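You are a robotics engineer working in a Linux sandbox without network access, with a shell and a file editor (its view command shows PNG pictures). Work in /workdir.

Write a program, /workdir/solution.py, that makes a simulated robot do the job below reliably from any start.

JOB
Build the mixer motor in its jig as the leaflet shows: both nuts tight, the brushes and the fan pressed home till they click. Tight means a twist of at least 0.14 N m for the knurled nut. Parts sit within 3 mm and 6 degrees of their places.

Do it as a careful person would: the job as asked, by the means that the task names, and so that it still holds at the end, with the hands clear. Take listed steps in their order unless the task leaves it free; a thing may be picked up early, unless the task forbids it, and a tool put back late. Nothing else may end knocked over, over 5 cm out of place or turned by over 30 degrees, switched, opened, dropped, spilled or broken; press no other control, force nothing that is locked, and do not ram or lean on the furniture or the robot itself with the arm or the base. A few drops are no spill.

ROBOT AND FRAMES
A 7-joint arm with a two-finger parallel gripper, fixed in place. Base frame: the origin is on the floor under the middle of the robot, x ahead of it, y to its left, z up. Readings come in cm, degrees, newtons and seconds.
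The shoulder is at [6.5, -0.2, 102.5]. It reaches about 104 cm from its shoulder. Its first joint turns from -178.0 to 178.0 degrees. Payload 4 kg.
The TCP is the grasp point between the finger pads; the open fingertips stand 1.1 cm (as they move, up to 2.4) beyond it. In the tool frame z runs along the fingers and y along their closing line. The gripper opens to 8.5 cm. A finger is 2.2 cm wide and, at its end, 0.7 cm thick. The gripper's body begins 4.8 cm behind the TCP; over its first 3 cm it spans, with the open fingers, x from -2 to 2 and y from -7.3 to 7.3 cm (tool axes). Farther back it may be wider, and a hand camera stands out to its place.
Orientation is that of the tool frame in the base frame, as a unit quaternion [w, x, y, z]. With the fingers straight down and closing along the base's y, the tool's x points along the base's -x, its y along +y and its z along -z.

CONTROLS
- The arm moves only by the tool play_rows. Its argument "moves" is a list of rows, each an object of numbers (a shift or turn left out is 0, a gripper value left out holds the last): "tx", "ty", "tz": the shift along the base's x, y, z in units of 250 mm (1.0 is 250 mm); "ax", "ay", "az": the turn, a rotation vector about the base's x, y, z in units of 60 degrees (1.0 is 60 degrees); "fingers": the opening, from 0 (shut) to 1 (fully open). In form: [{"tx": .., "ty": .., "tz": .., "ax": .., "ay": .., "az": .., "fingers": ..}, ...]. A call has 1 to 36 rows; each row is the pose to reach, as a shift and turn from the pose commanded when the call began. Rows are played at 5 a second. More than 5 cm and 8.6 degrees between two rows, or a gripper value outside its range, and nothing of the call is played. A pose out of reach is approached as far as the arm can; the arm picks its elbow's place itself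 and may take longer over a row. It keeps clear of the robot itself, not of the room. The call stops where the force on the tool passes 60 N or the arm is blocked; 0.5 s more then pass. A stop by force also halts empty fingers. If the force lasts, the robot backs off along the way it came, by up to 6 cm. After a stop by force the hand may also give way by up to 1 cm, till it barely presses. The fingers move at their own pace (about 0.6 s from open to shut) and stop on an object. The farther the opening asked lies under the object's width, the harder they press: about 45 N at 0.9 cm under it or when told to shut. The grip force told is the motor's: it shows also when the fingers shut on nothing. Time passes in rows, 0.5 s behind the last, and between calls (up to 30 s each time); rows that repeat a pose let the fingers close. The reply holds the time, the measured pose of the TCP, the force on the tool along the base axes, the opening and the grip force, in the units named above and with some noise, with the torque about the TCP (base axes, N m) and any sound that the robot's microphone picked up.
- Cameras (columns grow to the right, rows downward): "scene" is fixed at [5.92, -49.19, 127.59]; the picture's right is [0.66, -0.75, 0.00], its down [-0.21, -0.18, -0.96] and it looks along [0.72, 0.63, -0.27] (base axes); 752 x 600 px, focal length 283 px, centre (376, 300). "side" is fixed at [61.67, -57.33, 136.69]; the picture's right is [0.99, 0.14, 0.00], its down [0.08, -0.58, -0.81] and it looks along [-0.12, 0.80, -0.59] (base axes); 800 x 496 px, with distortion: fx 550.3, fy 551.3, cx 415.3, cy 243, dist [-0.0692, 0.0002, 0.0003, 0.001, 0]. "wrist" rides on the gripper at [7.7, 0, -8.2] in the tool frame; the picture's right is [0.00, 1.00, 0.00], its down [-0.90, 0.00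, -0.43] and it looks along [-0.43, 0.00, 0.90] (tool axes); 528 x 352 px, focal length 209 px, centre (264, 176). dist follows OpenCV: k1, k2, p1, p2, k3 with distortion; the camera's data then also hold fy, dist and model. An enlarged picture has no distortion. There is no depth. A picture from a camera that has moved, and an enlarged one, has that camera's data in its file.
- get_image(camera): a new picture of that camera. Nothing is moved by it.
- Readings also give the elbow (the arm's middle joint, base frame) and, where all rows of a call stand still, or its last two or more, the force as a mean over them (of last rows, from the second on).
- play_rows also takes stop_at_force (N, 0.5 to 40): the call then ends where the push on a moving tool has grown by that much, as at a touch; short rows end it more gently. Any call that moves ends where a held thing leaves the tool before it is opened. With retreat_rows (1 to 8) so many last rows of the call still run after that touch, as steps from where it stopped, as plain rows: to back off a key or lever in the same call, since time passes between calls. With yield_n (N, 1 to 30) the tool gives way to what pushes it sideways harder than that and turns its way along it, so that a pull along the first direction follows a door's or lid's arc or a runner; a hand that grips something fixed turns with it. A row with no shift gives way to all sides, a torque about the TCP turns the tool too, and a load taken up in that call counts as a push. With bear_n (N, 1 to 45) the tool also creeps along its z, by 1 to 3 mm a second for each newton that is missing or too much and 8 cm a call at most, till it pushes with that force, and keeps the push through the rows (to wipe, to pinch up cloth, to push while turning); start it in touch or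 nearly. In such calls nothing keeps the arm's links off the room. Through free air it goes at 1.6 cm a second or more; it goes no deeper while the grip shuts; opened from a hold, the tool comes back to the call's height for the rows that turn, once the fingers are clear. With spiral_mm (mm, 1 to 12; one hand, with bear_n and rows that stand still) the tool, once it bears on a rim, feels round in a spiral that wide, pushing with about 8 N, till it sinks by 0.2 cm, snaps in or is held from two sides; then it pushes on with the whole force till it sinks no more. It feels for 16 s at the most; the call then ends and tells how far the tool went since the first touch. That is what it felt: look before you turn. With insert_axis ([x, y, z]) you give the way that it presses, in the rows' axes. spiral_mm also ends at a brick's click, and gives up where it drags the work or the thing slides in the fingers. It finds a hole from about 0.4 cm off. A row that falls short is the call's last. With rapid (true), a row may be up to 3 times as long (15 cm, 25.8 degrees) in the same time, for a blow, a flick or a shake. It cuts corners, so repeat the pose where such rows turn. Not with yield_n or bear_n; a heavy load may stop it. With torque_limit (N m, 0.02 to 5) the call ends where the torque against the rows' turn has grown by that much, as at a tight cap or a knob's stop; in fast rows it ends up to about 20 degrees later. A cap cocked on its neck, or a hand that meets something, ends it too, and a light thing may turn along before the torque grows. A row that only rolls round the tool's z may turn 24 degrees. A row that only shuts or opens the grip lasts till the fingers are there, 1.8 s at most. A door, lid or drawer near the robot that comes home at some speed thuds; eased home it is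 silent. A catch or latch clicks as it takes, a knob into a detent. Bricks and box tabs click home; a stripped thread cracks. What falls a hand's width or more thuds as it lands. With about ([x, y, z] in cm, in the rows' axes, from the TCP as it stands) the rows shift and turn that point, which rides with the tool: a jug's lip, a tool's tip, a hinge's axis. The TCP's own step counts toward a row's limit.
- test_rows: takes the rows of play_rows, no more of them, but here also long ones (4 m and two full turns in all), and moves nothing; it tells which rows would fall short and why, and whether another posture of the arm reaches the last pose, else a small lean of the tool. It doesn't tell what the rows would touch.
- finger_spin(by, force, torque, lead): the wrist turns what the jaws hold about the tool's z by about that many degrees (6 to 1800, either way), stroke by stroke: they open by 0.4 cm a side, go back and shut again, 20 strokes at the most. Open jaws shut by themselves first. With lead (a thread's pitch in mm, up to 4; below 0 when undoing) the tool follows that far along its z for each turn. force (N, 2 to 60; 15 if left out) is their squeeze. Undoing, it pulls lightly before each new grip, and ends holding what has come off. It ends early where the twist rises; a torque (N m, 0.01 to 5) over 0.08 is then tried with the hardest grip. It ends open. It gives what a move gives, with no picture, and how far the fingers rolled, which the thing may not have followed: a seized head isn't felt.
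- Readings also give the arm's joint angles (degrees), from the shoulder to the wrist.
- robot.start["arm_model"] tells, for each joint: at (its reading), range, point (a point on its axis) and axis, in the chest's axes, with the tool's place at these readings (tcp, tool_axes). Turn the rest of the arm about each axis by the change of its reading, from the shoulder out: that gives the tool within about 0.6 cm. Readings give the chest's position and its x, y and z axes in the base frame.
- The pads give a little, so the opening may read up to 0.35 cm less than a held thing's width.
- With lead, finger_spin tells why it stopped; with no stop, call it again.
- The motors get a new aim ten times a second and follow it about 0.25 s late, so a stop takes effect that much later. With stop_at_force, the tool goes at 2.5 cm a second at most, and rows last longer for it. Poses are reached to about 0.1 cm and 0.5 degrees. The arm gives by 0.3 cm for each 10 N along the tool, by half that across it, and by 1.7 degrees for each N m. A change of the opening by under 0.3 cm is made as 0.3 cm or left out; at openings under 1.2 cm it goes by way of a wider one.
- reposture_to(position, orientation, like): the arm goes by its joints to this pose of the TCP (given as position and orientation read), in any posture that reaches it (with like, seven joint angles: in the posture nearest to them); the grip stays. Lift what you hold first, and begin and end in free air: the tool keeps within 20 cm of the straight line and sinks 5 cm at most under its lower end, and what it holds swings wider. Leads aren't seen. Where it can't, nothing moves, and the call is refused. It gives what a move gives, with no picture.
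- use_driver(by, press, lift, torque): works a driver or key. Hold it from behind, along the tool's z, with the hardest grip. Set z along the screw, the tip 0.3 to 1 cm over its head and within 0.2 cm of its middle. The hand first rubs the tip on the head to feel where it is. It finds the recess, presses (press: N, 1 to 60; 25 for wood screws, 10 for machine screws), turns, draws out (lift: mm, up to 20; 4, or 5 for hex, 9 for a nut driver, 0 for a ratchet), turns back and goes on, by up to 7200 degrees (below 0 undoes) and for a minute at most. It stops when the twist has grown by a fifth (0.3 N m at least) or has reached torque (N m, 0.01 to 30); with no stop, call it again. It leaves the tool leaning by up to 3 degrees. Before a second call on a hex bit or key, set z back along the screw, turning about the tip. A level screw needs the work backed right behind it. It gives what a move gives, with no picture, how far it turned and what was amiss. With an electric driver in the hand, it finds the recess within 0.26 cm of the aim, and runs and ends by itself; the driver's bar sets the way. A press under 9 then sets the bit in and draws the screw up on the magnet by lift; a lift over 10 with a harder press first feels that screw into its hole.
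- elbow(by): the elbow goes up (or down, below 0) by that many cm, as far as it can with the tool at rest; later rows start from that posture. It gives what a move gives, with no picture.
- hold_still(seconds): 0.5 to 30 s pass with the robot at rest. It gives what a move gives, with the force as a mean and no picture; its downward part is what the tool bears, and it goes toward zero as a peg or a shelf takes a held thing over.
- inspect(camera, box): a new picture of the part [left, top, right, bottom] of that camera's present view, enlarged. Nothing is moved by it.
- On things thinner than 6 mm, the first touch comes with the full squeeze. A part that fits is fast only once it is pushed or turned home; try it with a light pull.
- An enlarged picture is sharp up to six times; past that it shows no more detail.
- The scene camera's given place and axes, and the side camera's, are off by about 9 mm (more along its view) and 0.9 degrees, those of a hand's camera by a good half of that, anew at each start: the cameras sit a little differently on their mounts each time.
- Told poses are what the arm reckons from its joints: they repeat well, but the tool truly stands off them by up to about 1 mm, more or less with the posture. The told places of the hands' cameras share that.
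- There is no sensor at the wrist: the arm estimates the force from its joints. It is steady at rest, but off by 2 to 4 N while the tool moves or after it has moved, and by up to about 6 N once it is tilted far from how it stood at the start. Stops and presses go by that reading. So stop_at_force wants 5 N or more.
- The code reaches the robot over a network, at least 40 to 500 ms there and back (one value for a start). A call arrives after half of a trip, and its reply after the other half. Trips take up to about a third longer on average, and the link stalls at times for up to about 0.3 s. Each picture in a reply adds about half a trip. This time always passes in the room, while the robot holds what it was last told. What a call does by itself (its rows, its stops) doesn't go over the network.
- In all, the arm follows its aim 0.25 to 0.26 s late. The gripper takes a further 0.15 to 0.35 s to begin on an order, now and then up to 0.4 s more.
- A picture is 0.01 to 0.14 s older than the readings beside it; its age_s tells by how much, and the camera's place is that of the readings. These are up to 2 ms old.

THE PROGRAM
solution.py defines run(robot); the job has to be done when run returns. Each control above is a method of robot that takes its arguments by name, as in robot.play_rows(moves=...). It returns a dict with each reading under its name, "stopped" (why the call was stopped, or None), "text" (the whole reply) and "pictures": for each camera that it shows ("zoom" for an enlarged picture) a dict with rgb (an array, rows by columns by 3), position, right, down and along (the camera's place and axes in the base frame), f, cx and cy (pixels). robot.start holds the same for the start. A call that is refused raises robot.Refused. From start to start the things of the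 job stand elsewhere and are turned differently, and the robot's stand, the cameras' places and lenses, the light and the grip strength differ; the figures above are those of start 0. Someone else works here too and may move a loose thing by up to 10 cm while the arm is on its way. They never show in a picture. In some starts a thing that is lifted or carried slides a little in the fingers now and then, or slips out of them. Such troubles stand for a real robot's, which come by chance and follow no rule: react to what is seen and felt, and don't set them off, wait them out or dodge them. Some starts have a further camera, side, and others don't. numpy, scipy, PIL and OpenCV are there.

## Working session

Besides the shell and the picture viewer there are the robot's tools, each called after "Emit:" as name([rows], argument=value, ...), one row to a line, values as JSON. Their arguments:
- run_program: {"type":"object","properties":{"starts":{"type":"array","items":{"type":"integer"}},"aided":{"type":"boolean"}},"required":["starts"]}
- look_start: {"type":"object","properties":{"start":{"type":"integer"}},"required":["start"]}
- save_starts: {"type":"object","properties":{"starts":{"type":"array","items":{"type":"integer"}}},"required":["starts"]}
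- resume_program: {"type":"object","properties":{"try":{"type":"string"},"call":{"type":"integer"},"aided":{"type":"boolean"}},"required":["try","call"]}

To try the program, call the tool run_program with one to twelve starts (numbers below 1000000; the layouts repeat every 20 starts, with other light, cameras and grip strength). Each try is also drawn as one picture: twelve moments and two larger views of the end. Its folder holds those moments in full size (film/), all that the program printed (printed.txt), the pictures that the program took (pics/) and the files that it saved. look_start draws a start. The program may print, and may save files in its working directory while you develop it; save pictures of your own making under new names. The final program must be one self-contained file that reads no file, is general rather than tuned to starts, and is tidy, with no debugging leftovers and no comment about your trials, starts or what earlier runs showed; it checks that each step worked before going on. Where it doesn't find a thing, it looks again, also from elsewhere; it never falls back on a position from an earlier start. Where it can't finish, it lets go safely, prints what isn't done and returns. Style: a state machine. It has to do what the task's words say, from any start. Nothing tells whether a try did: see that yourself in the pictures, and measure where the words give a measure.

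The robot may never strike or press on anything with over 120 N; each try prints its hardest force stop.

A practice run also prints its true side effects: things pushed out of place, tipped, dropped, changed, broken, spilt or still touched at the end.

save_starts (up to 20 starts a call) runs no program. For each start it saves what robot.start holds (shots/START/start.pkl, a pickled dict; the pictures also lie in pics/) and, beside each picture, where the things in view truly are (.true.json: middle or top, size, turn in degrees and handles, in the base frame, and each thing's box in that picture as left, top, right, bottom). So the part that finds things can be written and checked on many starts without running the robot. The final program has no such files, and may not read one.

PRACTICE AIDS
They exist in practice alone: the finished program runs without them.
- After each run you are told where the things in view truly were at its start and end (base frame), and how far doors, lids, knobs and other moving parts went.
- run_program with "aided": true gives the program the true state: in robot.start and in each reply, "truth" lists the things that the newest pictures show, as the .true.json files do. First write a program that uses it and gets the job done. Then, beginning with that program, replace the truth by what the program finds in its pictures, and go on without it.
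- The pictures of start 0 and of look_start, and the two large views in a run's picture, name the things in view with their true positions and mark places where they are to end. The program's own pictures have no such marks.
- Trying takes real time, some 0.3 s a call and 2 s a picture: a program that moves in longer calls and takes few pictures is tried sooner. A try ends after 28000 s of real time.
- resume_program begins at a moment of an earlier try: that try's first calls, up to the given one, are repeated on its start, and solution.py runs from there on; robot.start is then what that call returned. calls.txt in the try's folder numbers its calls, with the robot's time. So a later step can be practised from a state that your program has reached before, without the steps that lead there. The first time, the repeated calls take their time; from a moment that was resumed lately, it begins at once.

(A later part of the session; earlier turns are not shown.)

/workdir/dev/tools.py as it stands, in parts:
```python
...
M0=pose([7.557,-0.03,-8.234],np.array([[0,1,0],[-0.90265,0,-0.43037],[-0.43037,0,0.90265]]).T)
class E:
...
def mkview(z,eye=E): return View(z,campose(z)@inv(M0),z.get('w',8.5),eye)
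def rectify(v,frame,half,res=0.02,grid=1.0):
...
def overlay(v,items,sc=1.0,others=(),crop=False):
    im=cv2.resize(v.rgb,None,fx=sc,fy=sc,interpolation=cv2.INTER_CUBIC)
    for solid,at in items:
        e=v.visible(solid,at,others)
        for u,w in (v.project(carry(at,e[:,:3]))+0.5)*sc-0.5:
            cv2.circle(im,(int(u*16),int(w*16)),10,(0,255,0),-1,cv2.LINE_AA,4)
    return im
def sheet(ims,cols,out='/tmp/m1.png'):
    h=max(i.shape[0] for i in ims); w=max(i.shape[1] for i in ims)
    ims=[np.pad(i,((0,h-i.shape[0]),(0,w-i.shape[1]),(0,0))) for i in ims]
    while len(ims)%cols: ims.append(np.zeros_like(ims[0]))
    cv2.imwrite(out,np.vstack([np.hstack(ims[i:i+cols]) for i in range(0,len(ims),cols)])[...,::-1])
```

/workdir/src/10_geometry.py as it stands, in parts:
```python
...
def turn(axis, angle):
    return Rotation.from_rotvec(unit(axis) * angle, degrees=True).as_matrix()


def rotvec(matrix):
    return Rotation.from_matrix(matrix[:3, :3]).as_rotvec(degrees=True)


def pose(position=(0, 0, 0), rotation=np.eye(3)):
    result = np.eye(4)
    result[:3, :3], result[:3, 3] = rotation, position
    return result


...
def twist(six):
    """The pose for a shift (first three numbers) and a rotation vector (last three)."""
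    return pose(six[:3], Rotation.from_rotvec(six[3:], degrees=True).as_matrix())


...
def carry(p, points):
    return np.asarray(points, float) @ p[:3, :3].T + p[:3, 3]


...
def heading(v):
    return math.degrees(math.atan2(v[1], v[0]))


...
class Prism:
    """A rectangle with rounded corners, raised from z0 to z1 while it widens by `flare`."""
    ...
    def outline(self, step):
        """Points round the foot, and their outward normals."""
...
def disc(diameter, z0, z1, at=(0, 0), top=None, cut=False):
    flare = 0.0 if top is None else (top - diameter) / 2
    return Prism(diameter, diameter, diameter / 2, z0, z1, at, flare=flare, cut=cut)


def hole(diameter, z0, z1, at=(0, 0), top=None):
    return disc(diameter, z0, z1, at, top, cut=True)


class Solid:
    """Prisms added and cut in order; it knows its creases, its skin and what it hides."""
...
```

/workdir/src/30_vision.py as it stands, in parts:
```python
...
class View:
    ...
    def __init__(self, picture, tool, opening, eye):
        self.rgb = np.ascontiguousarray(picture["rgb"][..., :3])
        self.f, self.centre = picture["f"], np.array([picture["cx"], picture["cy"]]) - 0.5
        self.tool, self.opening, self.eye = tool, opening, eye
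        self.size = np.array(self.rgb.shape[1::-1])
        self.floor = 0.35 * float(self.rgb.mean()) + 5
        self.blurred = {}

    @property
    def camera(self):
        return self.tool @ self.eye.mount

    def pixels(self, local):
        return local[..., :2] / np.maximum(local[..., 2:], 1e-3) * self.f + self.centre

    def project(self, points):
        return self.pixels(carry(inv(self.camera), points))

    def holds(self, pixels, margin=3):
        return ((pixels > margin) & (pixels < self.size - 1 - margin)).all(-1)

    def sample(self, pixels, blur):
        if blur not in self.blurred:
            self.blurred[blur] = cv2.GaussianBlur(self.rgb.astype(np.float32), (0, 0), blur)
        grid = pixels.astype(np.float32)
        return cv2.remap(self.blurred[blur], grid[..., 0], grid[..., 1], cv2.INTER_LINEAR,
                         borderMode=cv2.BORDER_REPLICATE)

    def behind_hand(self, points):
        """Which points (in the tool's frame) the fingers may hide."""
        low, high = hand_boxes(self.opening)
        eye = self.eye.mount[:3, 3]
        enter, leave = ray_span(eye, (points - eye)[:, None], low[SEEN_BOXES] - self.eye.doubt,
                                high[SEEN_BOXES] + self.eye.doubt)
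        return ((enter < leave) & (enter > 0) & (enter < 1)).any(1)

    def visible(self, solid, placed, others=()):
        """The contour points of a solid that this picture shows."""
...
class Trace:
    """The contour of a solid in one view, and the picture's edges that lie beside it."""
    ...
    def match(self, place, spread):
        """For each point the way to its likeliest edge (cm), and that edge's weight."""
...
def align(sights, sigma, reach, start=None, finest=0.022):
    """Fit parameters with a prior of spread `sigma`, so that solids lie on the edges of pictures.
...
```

View /tmp/m1.png

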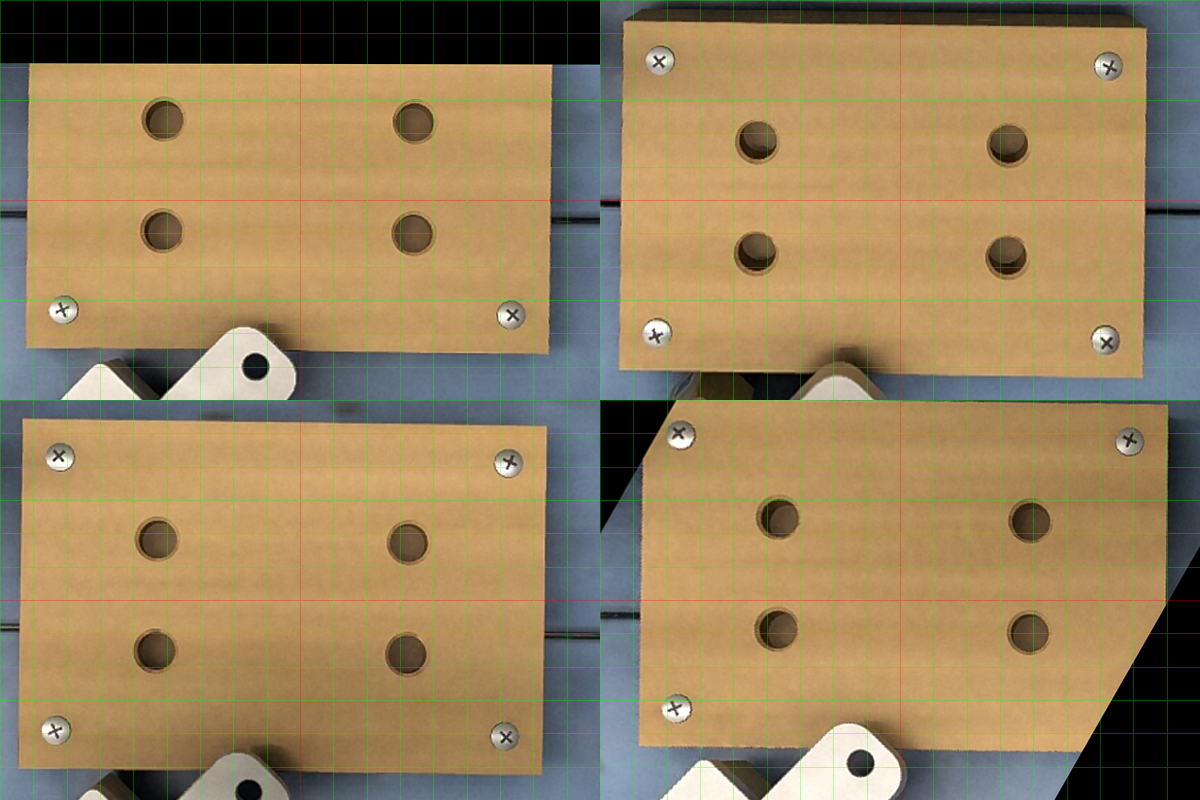

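```bash
cd /workdir; python3 - <<'EOF'
s=open('src/30_vision.py').read()
s=s.replace('''    def behind_hand(self''','''    def edge_field(self, pixel):
        """Edge directions as doubled angles, in cells of about this many pixels."""
        shrink = 2 ** max(0, round(2 * math.log2(pixel))) ** 0.5 if False else 2 ** (max(0, round(2 * math.log2(pixel))) / 2)
        if shrink not in self.fields:
            small = cv2.resize(self.sample_base(0.4 * shrink + 0.4), None, fx=1 / shrink, fy=1 / shrink,
                               interpolation=cv2.INTER_LINEAR)
            level = cv2.blur(small.mean(-1), (3, 3))[..., None] + self.floor
            gx, gy = (cv2.Sobel(small, cv2.CV_32F, *d, scale=0.25) / level for d in ((1, 0), (0, 1)))
            xx, yy, xy = (gx * gx).sum(-1), (gy * gy).sum(-1), (gx * gy).sum(-1)
            field = np.dstack([xx - yy, 2 * xy]) / (xx + yy + 0.12 ** 2)[..., None]
            self.fields[shrink] = cv2.GaussianBlur(field, (0, 0), 0.7)
        return self.fields[shrink], shrink

    def behind_hand(self''')
s=s.replace("2 ** max(0, round(2 * math.log2(pixel))) ** 0.5 if False else ","")
s=s.replace('''        self.blurred = {}
''','''        self.blurred, self.fields = {}, {}
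''')
s=s.replace('''    def sample(self, pixels, blur):
        if blur not in self.blurred:
            self.blurred[blur] = cv2.GaussianBlur(self.rgb.astype(np.float32), (0, 0), blur)
        grid = pixels.astype(np.float32)
        return cv2.remap(self.blurred[blur], grid[..., 0], grid[..., 1], cv2.INTER_LINEAR,
                         borderMode=cv2.BORDER_REPLICATE)
''','''    def smooth(self, blur):
        if blur not in self.blurred:
            if len(self.blurred) > 2:
                self.blurred.clear()
            self.blurred[blur] = cv2.GaussianBlur(self.rgb.astype(np.float32), (0, 0), blur)
        return self.blurred[blur]

    def sample(self, pixels, blur):
        grid = pixels.astype(np.float32)
        return cv2.remap(self.smooth(blur), grid[..., 0], grid[..., 1], cv2.INTER_LINEAR,
                         borderMode=cv2.BORDER_REPLICATE)
''').replace('sample_base','smooth')
s+='''

def sweep(solid, placed, offsets, views, grain, others=(), most=160):
    """How well the solid's contour lies on edges when it is moved by each of the offsets."""
    total, count = np.zeros(len(offsets)), 0.0
    for view in views:
        edges = view.visible(solid, placed, others)
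        if len(edges) < 12:
            continue
        weight = len(edges)
        edges = edges[np.linspace(0, len(edges) - 1, min(most, len(edges))).astype(int)]
        frame = inv(view.camera)
        local = carry(frame @ placed, edges[:, :3])
        along = view.pixels(local + 0.01 * edges[:, 3:6] @ (frame @ placed)[:3, :3].T) - view.pixels(local)
        angle = 2 * np.arctan2(along[:, 1], along[:, 0])
        field, shrink = view.edge_field(0.7 * grain * view.f / np.median(local[:, 2]))
        moved = local.astype(np.float32) + (offsets @ frame[:3, :3].T).astype(np.float32)[:, None]
        grid = ((view.pixels(moved) + 0.5) / shrink - 0.5).astype(np.float32)
        found = cv2.remap(field, grid[..., 0], grid[..., 1], cv2.INTER_LINEAR)
        total -= weight * (found[..., 0] @ np.cos(angle) + found[..., 1] @ np.sin(angle)) / len(edges)
        count += weight
    return total / max(count, 1)


def lattice(reach, grain, depth=0.0):
    across = np.arange(-round(reach / grain), round(reach / grain) + 1) * grain
    up = np.arange(-round(depth / grain), round(depth / grain) + 1) * grain
    return np.stack(np.meshgrid(across, across, up), -1).reshape(-1, 3)


def search(solid, guess, views, reach, grain, yaws=(0,), depth=0.0, others=()):
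    """The best pose among shifts of the guess and turns about the vertical, and its score."""
    offsets, best = lattice(reach, grain, depth), (guess, -1.0)
    for yaw in yaws:
        placed = pose(guess[:3, 3], turn(Z, yaw) @ guess[:3, :3])
        scores = sweep(solid, placed, offsets, views, grain, others)
        if scores.max() > best[1]:
            best = (pose(offsets[scores.argmax()]) @ placed, float(scores.max()))
    return best


def nudged(placed, six, pivot=(0, 0, 0)):
    """A pose shifted along and turned about the outer frame's axes, round a point of its own."""
    point = carry(placed, pivot)
    return pose(point) @ twist(six) @ pose(-point) @ placed


def refine(solid, guess, views, sigma, reach, others=()):
    def placing(x):
        return nudged(guess, x, solid.middle)
    x, share = align([(view, solid, placing, others) for view in views], sigma, reach)
    return placing(x), share
'''
open('src/30_vision.py','w').write(s)
EOF
cat >> dev/tools.py <<'EOF'
def loop_report(solid,pairs,spread=0.04):
    """per rim: outward and height correction from (view,pose) pairs"""
    for k,prism in enumerate(solid.prisms):
        for t,z in ((0,prism.z0),(1,prism.z1)):
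            p,n=prism.outline(0.02); tree=cKDTree(np.c_[p+n*prism.flare*t,np.full(len(p),z)])
            trs=[]
            for v,at in pairs:
                e=v.visible(solid,at); d,i=tree.query(e[:,:3]); m=(d<0.015)&(abs(e[:,5])<0.1)
                if m.sum()<5: continue
                e=e[m]; nn=np.c_[n[i[m]],np.zeros(m.sum())]
                tc=inv(v.camera)@at; tr=Trace(v,e,tc,0.2)
                J=[]
                for dd in (nn,np.tile(Z,(len(nn),1))):
                    J.append(((v.pixels(carry(tc,e[:,:3]+1e-3*dd))-tr.origin)*tr.normal).sum(1)/1e-3)
                trs.append((tr,np.stack(J,1)))
            if not trs: continue
            x=np.zeros(2)
            for sp in (spread,spread,spread,spread*.6,spread*.6,0.015,0.015,0.015):
                A=np.eye(2)*0.3; b=-0.3*x; W=[]
                for tr,J in trs:
                    g,w=tr.match(J@x,sp); Jc=J/tr.scale; A=A+Jc.T@(Jc*w[:,None]); b=b+Jc.T@(g*w); W.append(w)
                x=x+np.linalg.solve(A,b)
            W=np.concatenate(W); size=2*(prism.half+prism.flare*t)
            if W.mean()>0.15: print(f'  {k} {"cut" if prism.cut else "add"} at {prism.at} size {size} -> {size+2*x[0]}  z {z:.2f} -> {z+x[1]:.3f}  n={len(W)} w={W.mean():.2f}')
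EOF
cat > /tmp/a.py <<'EOF'
exec(open('/workdir/dev/tools.py').read())
D=pickle.load(open('runs/006_start0/views.pkl','rb'))
keys=[k for k in D if k[0] in('spin','shift','tilt')]
V=[mkview(D[k]) for k in keys]
def jig(p):
    L,W,hx,hy,sx,sy=p
    return Solid([Prism(L,W,0.02,-1.8,0)]+[q for a in(1,-1) for b in (1,-1) for q in (hole(1.08,-1.0,0,(a*hx,b*hy)),hole(1.08,-0.09,0.001,(a*hx,b*hy),top=1.26),disc(0.84,0,0.03,(a*sx,b*sy)))])
J=jig([15.7,10.4,3.75,1.67,6.75,4.1])
G=pose([49.5,25.5,73.8],turn(Z,-90.6))
PTS=np.array([(a*3.75,b*1.67,0) for a in(1,-1) for b in (1,-1)]+[(a*6.75,b*4.1,0) for a in(1,-1) for b in (1,-1)])
obs=[]
import time
for k,v in zip(keys,V):
    t=time.time()
    g,s=search(J,G,[v],2.5,0.25); g,sh=refine(J,g,[v],[1,1,1,2,2,2],0.4)
    px=v.project(carry(g,PTS)); obs.append(px)
    print(k,round(s,2),round(sh,2),g[:3,3],rotvec(g),round(time.time()-t,2))
def res(x):
    E.mount=M0@twist(x[:6]); g=nudged(G,np.r_[x[6:9],0,0,x[9]])
    return np.concatenate([((v.project(carry(g,PTS))-o)*(np.linalg.norm(v.camera[:3,3]-G[:3,3])/v.f)*v.holds(o)[:,None]).ravel() for v,o in zip(V,obs)])
r=least_squares(res,np.zeros(10),loss='soft_l1',f_scale=0.03); print(r.x); e=res(r.x).reshape(len(V),-1,2)
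for k,ee in zip(keys,e): print(k,ee.mean(0),ee.std(0),D[k]['q'])
print(E.mount[:3,3])
pickle.dump(E.mount,open('/tmp/mount0.pkl','wb'))
g=nudged(G,np.r_[r.x[6:9],0,0,r.x[9]])
pairs=[(v,refine(J,g,[v],[.2,.2,.02,.1,.1,.3],0.2)[0]) for v in V]
loop_report(J,pairs)
sheet([overlay(v,[(J,a)],1.5) for v,a in pairs[-2:]],2)
EOF
python3 /tmp/a.py
```

```text
('spin', 180) 0.61 0.7 [50.1   25.57  73.308] [  0.105  -0.19  -90.716] 0.06
('spin', 120) 0.62 0.7 [50.105 25.528 73.334] [  0.028  -0.15  -90.721] 0.05
('spin', 60) 0.67 0.66 [50.224 24.876 73.976] [ -0.233  -0.24  -90.788] 0.05
('spin', 240) 0.63 0.67 [50.274 25.002 73.985] [ -0.342  -0.332 -90.826] 0.05
('spin', 300) 0.67 0.58 [49.468 24.793 74.059] [  0.728   1.253 -90.66 ] 0.05
('spin', 350) 0.62 0.68 [49.823 24.578 73.923] [  1.252  -0.199 -90.675] 0.05
('shift', 0) 0.62 0.61 [50.194 25.429 73.858] [ -1.68   -1.979 -90.579] 0.04
('shift', 1) 0.7 0.7 [49.595 25.532 73.893] [ -0.905   0.413 -90.663] 0.05
('shift', 2) 0.69 0.58 [49.763 25.002 74.163] [  1.018   0.062 -90.645] 0.05
('shift', 3) 0.69 0.66 [50.005 25.83  73.956] [ -0.623  -1.371 -90.631] 0.05
('shift', 4) 0.66 0.65 [49.843 25.414 73.262] [ -2.097  -3.02  -90.628] 0.05
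('shift', 5) 0.61 0.57 [49.936 25.558 74.159] [ -0.85   -2.26  -90.707] 0.05
('tilt', 0) 0.65 0.63 [49.623 25.564 73.92 ] [ -0.597  -0.288 -90.904] 0.05
('tilt', 1) 0.58 0.66 [49.59  25.61  73.852] [  0.66   -0.379 -90.833] 0.05
('tilt', 2) 0.68 0.68 [49.58  25.55  73.841] [  0.308   0.262 -90.822] 0.05
('tilt', 3) 0.64 0.73 [49.65  25.402 74.22 ] [ -1.026   0.009 -90.525] 0.05
[ 0.768 -0.213  0.519 -0.009 -0.568 -0.968  0.347 -0.431 -0.116  0.591]
('spin', 180) [-0.049 -0.086] [0.117 0.116] [-19.0, 55.6, -108.5, 65.6, 63.4, 117.4, 175.1]
('spin', 120) [-0.039 -0.073] [0.111 0.114] [-18.5, 57.1, -109.8, 67.2, 64.5, 117.5, 175.5]
('spin', 60) [-0.006  0.018] [0.04  0.047] [-6.6, 68.6, -96.0, 85.8, 69.1, 97.3, 158.6]
('spin', 240) [-0.002  0.037] [0.03  0.048] [-1.5, 83.2, -117.0, 86.5, 84.6, 117.2, 175.4]
('spin', 300) [ 0.03  -0.008] [0.031 0.056] [-7.1, 58.9, -82.5, 85.9, 58.7, 85.7, 44.2]
('spin', 350) [ 0.054 -0.005] [0.067 0.026] [-7.3, 64.7, -90.6, 85.4, 64.7, 92.5, 91.8]
('shift', 0) [0.02  0.272] [0.054 0.159] [-1.9, 35.3, -59.9, 102.8, 34.7, 62.2, -70.5]
('shift', 1) [ 0.002 -0.15 ] [0.086 0.041] [0.9, 47.5, -54.0, 77.3, 38.3, 74.3, -56.0]
('shift', 2) [-0.386  0.034] [0.113 0.049] [14.1, 47.4, -52.7, 76.8, 37.9, 73.6, -68.0]
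('shift', 3) [0.358 0.033] [0.048 0.019] [-17.5, 38.8, -60.6, 98.0, 36.7, 65.5, -53.7]
('shift', 4) [0.15  0.068] [0.145 0.088] [-0.9, 35.1, -61.0, 72.3, 30.1, 89.1, -55.5]
('shift', 5) [-0.031  0.071] [0.025 0.036] [0.2, 47.1, -53.7, 93.8, 42.0, 61.6, -66.3]
('tilt', 0) [-0.009 -0.036] [0.058 0.034] [16.9, 27.6, -36.2, 116.5, 62.2, 39.8, -97.1]
('tilt', 1) [0.047 0.023] [0.058 0.022] [43.7, 34.3, -28.7, 137.8, 102.3, 58.9, -161.0]
('tilt', 2) [-0.114 -0.106] [0.092 0.031] [31.4, 51.6, -40.8, 77.5, 55.3, 84.6, -74.2]
('tilt', 3) [ 0.017 -0.105] [0.044 0.031] [-32.1, 39.0, -61.4, 120.1, 48.6, 20.9, -67.7]
[ 7.526  0.738 -7.674]
  0 add at [0. 0.] size [15.7 10.4] -> [15.72 10.42]  z -1.80 -> -1.672  n=1186 w=0.58
  0 add at [0. 0.] size [15.7 10.4] -> [15.686 10.386]  z 0.00 -> -0.011  n=5045 w=0.63
  1 cut at [3.75 1.67] size [1.08 1.08] -> [1.113 1.113]  z -1.00 -> -1.008  n=194 w=0.18
  2 cut at [3.75 1.67] size [1.08 1.08] -> [1.101 1.101]  z -0.09 -> -0.098  n=384 w=0.38
  2 cut at [3.75 1.67] size [1.26 1.26] -> [1.159 1.159]  z 0.00 -> -0.024  n=384 w=0.39
  3 add at [6.75 4.1 ] size [0.84 0.84] -> [0.801 0.801]  z 0.00 -> -0.033  n=296 w=0.33
  4 cut at [ 3.75 -1.67] size [1.08 1.08] -> [1.186 1.186]  z -1.00 -> -0.858  n=204 w=0.34
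  5 cut at [ 3.75 -1.67] size [1.08 1.08] -> [1.111 1.111]  z -0.09 -> -0.081  n=384 w=0.43
  5 cut at [ 3.75 -1.67] size [1.26 1.26] -> [1.134 1.134]  z 0.00 -> -0.044  n=384 w=0.42
  6 add at [ 6.75 -4.1 ] size [0.84 0.84] -> [0.793 0.793]  z 0.00 -> -0.000  n=249 w=0.33
  7 cut at [-3.75  1.67] size [1.08 1.08] -> [1.161 1.161]  z -1.00 -> -0.967  n=183 w=0.20
  8 cut at [-3.75  1.67] size [1.08 1.08] -> [1.108 1.108]  z -0.09 -> -0.112  n=384 w=0.43
  8 cut at [-3.75  1.67] size [1.26 1.26] -> [1.14 1.14]  z 0.00 -> -0.074  n=384 w=0.42
  9 add at [-6.75  4.1 ] size [0.84 0.84] -> [0.813 0.813]  z 0.00 -> -0.029  n=273 w=0.42
  10 cut at [-3.75 -1.67] size [1.08 1.08] -> [1.114 1.114]  z -1.00 -> -0.966  n=185 w=0.20
  11 cut at [-3.75 -1.67] size [1.08 1.08] -> [1.118 1.118]  z -0.09 -> -0.093  n=384 w=0.45
  11 cut at [-3.75 -1.67] size [1.26 1.26] -> [1.133 1.133]  z 0.00 -> -0.057  n=384 w=0.42
  12 add at [-6.75 -4.1 ] size [0.84 0.84] -> [0.774 0.774]  z 0.00 -> 0.007  n=300 w=0.33
```

```bash
cd /workdir; python3 - <<'EOF'
s=open('/tmp/a.py').read()
s=s[:s.index('def res(x)')].replace("    print(k,round(s,2)","    if 0: print(k,round(s,2)")
s+='''
def res(x):
    E.mount=M0@twist(x[:6]); g=nudged(G,np.r_[x[6:9],x[12:14],x[9]])
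    return np.concatenate([(((v.project(carry(g,PTS*(1+x[10])))-v.centre)*(1+x[11])+v.centre-o)*(np.linalg.norm(v.camera[:3,3]-G[:3,3])/v.f)*v.holds(o)[:,None]).ravel() for v,o in zip(V,obs)]+[x[11:]*pen])
for pen in (0,1000):
    r=least_squares(res,np.zeros(14),loss='soft_l1',f_scale=0.03); print(r.x); e=res(r.x)[:-3].reshape(len(V),-1,2); print(np.sqrt((e**2).mean()))
for k,ee in zip(keys,e): print(k,ee.mean(0),ee.std(0))
print(E.mount[:3,3])
pickle.dump(E.mount,open('/tmp/mount0.pkl','wb'))
'''
open('/tmp/a.py','w').write(s)
EOF
python3 /tmp/a.py
```

```text
[ 0.576 -0.179  1.15   0.159 -0.205 -0.753  0.306 -0.452  0.08   0.5   -0.041 -0.    -0.07  -0.328]
0.03174778678117484
[ 0.573 -0.179  1.144  0.159 -0.198 -0.751  0.307 -0.452  0.08   0.509 -0.041 -0.    -0.    -0.   ]
0.032132395985677284
('spin', 180) [-0.008 -0.007] [0.009 0.014]
('spin', 120) [-0.001  0.012] [0.009 0.013]
('spin', 60) [-0.013 -0.007] [0.013 0.008]
('spin', 240) [-0.002  0.019] [0.012 0.011]
('spin', 300) [-0.008 -0.004] [0.02  0.019]
('spin', 350) [ 0.013 -0.014] [0.009 0.011]
('shift', 0) [ 0.015 -0.027] [0.029 0.029]
('shift', 1) [ 0.006 -0.012] [0.012 0.012]
('shift', 2) [-0.069 -0.031] [0.025 0.03 ]
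('shift', 3) [-0.021 -0.001] [0.021 0.018]
('shift', 4) [0.049 0.012] [0.025 0.038]
('shift', 5) [0.009 0.048] [0.025 0.04 ]
('tilt', 0) [0.012 0.024] [0.008 0.007]
('tilt', 1) [0.068 0.007] [0.01  0.016]
('tilt', 2) [-0.001  0.001] [0.014 0.017]
('tilt', 3) [-0.05  -0.002] [0.005 0.011]
[ 7.226  0.543 -7.124]
```

```bash
cd /workdir; cat > /tmp/a.py <<'EOF'
exec(open('/workdir/dev/tools.py').read())
E.mount=pickle.load(open('/tmp/mount0.pkl','rb'))
D=pickle.load(open('runs/006_start0/views.pkl','rb'))
T={'lowerb':([65.4,28.6],-40,1.4,(5.5,3.5)),'baffle':([43.6,53.8],18,1.7,(5.5,3.5)),'coil':([53.5,39.3],-100,6.4,(5.5,3.5)),'upper':([41.6,28.5],-44,3.1,(5.5,3.5)),'arm':([45.2,65.8],61,1.8,(11,3.5))}
ims=[]
for n,(c,yaw,z,h) in T.items():
    ims.append(rectify(mkview(D[n,0]),pose([*c,72+z],turn(Z,yaw)),h,1/70))
a=np.hstack(ims[:2]);b=np.hstack(ims[2:4])
sheet([a,b,ims[4]],1)
EOF
python3 /tmp/a.py
```

```text
(no output)
```

View /tmp/m1.png

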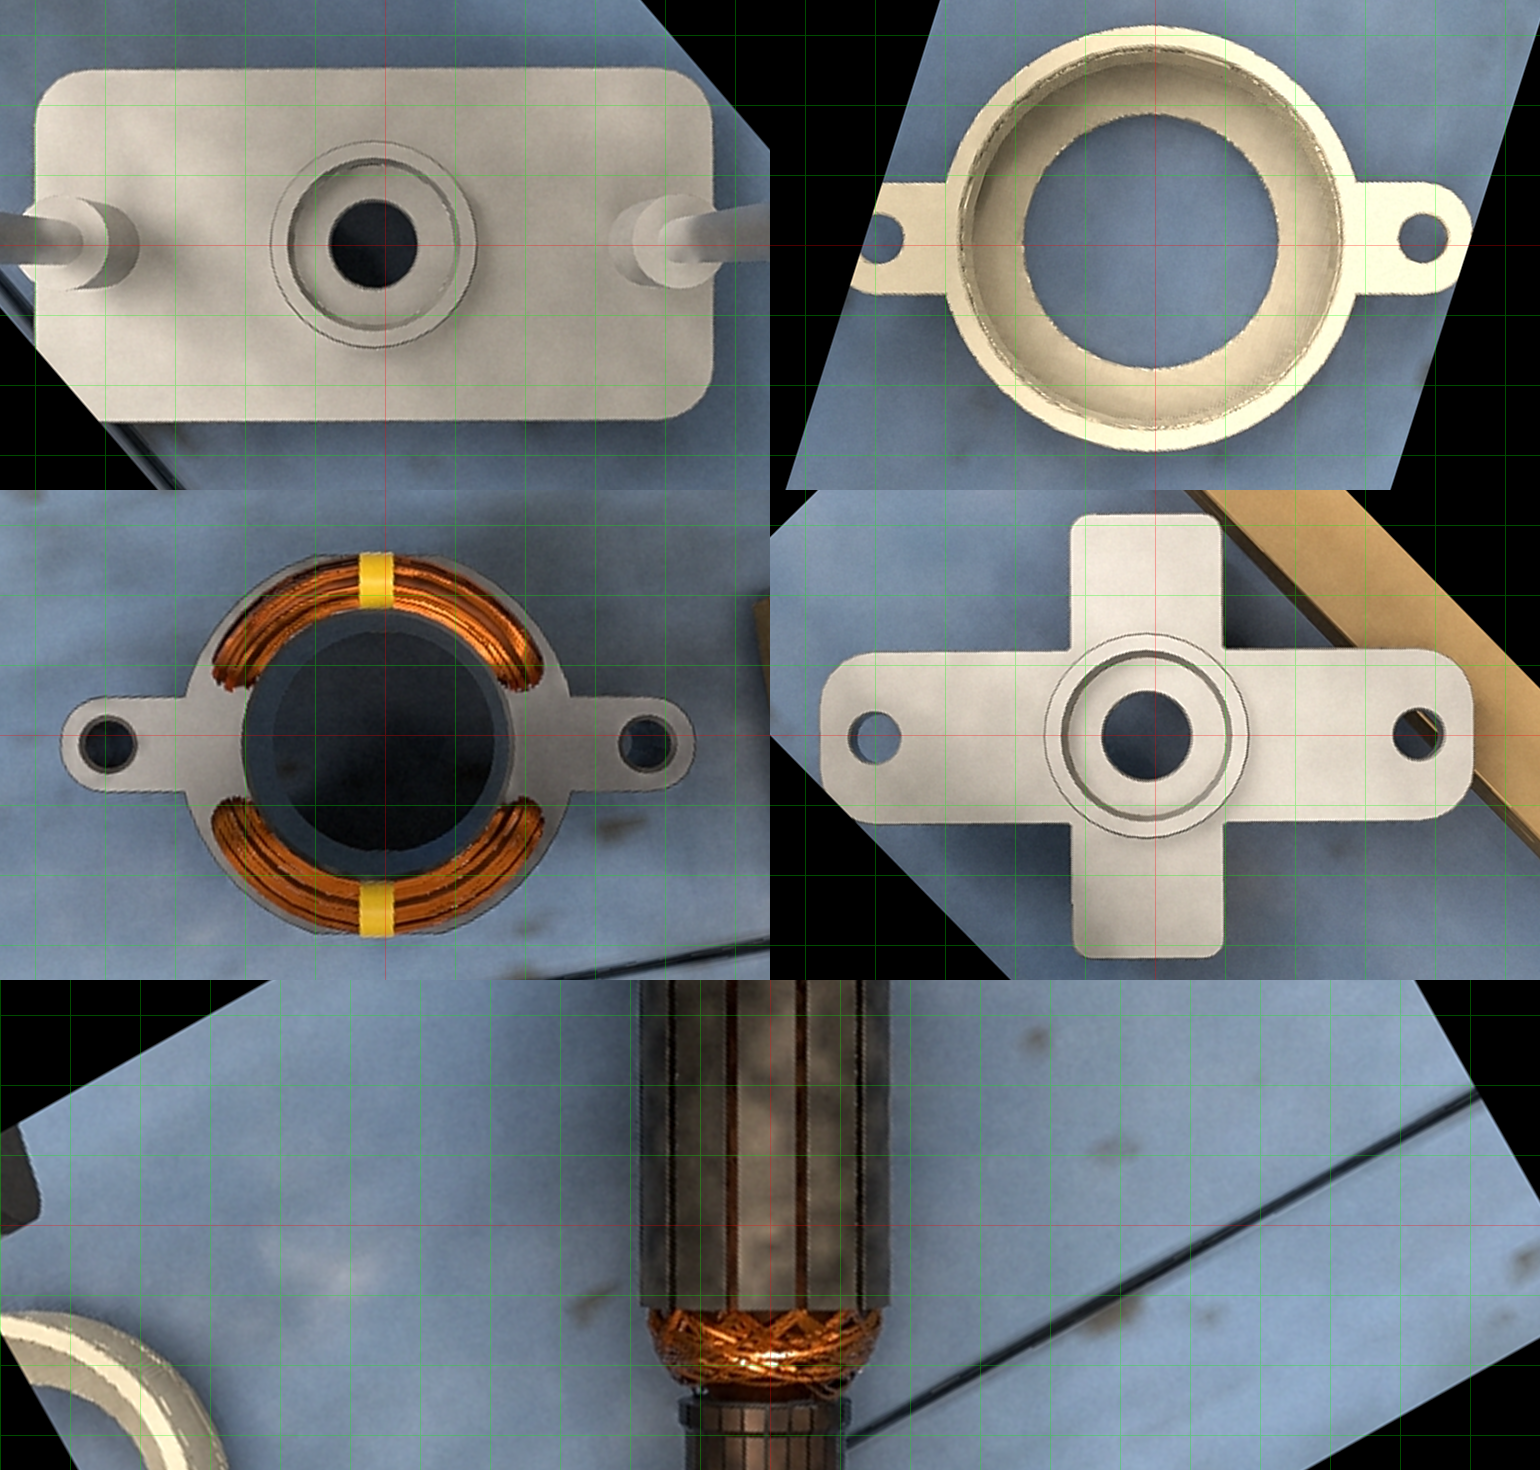

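```bash
cd /workdir; cat > /tmp/a.py <<'EOF'
exec(open('/workdir/dev/tools.py').read())
E.mount=pickle.load(open('/tmp/mount0.pkl','rb'))
D=pickle.load(open('runs/006_start0/views.pkl','rb'))
D5=pickle.load(open('runs/005_start0/views.pkl','rb'))
ims=[rectify(mkview(D['arm',0]),pose([45.2,65.8,73.8],turn(Z,61-90)),(10,2.2),1/80),rectify(mkview(D['arm',1]),pose([45.2,65.8,73.8],turn(Z,61-90)),(10,2.2),1/80)]
row=[]
def vert(n,i,c,h,zc,yaw=None,res=1/50):
    v=mkview(D[n,i]); d=v.camera[:2,3]-c
    a=heading(d)+90 if yaw is None else yaw
    return rectify(v,pose([*c,72+zc],turn(Z,a)@turn(X,90)),h,res)
row=[vert('lower',3,np.array([65.4,28.6]),(5.5,9),8,-40,1/40)]
a=[vert('coil',2,np.array([53.5,39.3]),(5.5,4.5),4,80,1/40),vert('upper',1,np.array([41.6,28.5]),(5.5,4.5),2,46,1/40)]
row.append(np.vstack(a))
a=[vert('baffle',1,np.array([43.6,53.8]),(5.5,4.5),2,18,1/40),vert('upper',2,np.array([41.6,28.5]),(5.5,4.5),2,136,1/40)]
row.append(np.vstack(a))
top=np.vstack(ims); b=np.hstack(row); b=np.pad(b,((0,0),(0,top.shape[1]-b.shape[1]),(0,0)))
sheet([np.vstack([top,b])],1)
EOF
python3 /tmp/a.py
```

```text
(no output)
```

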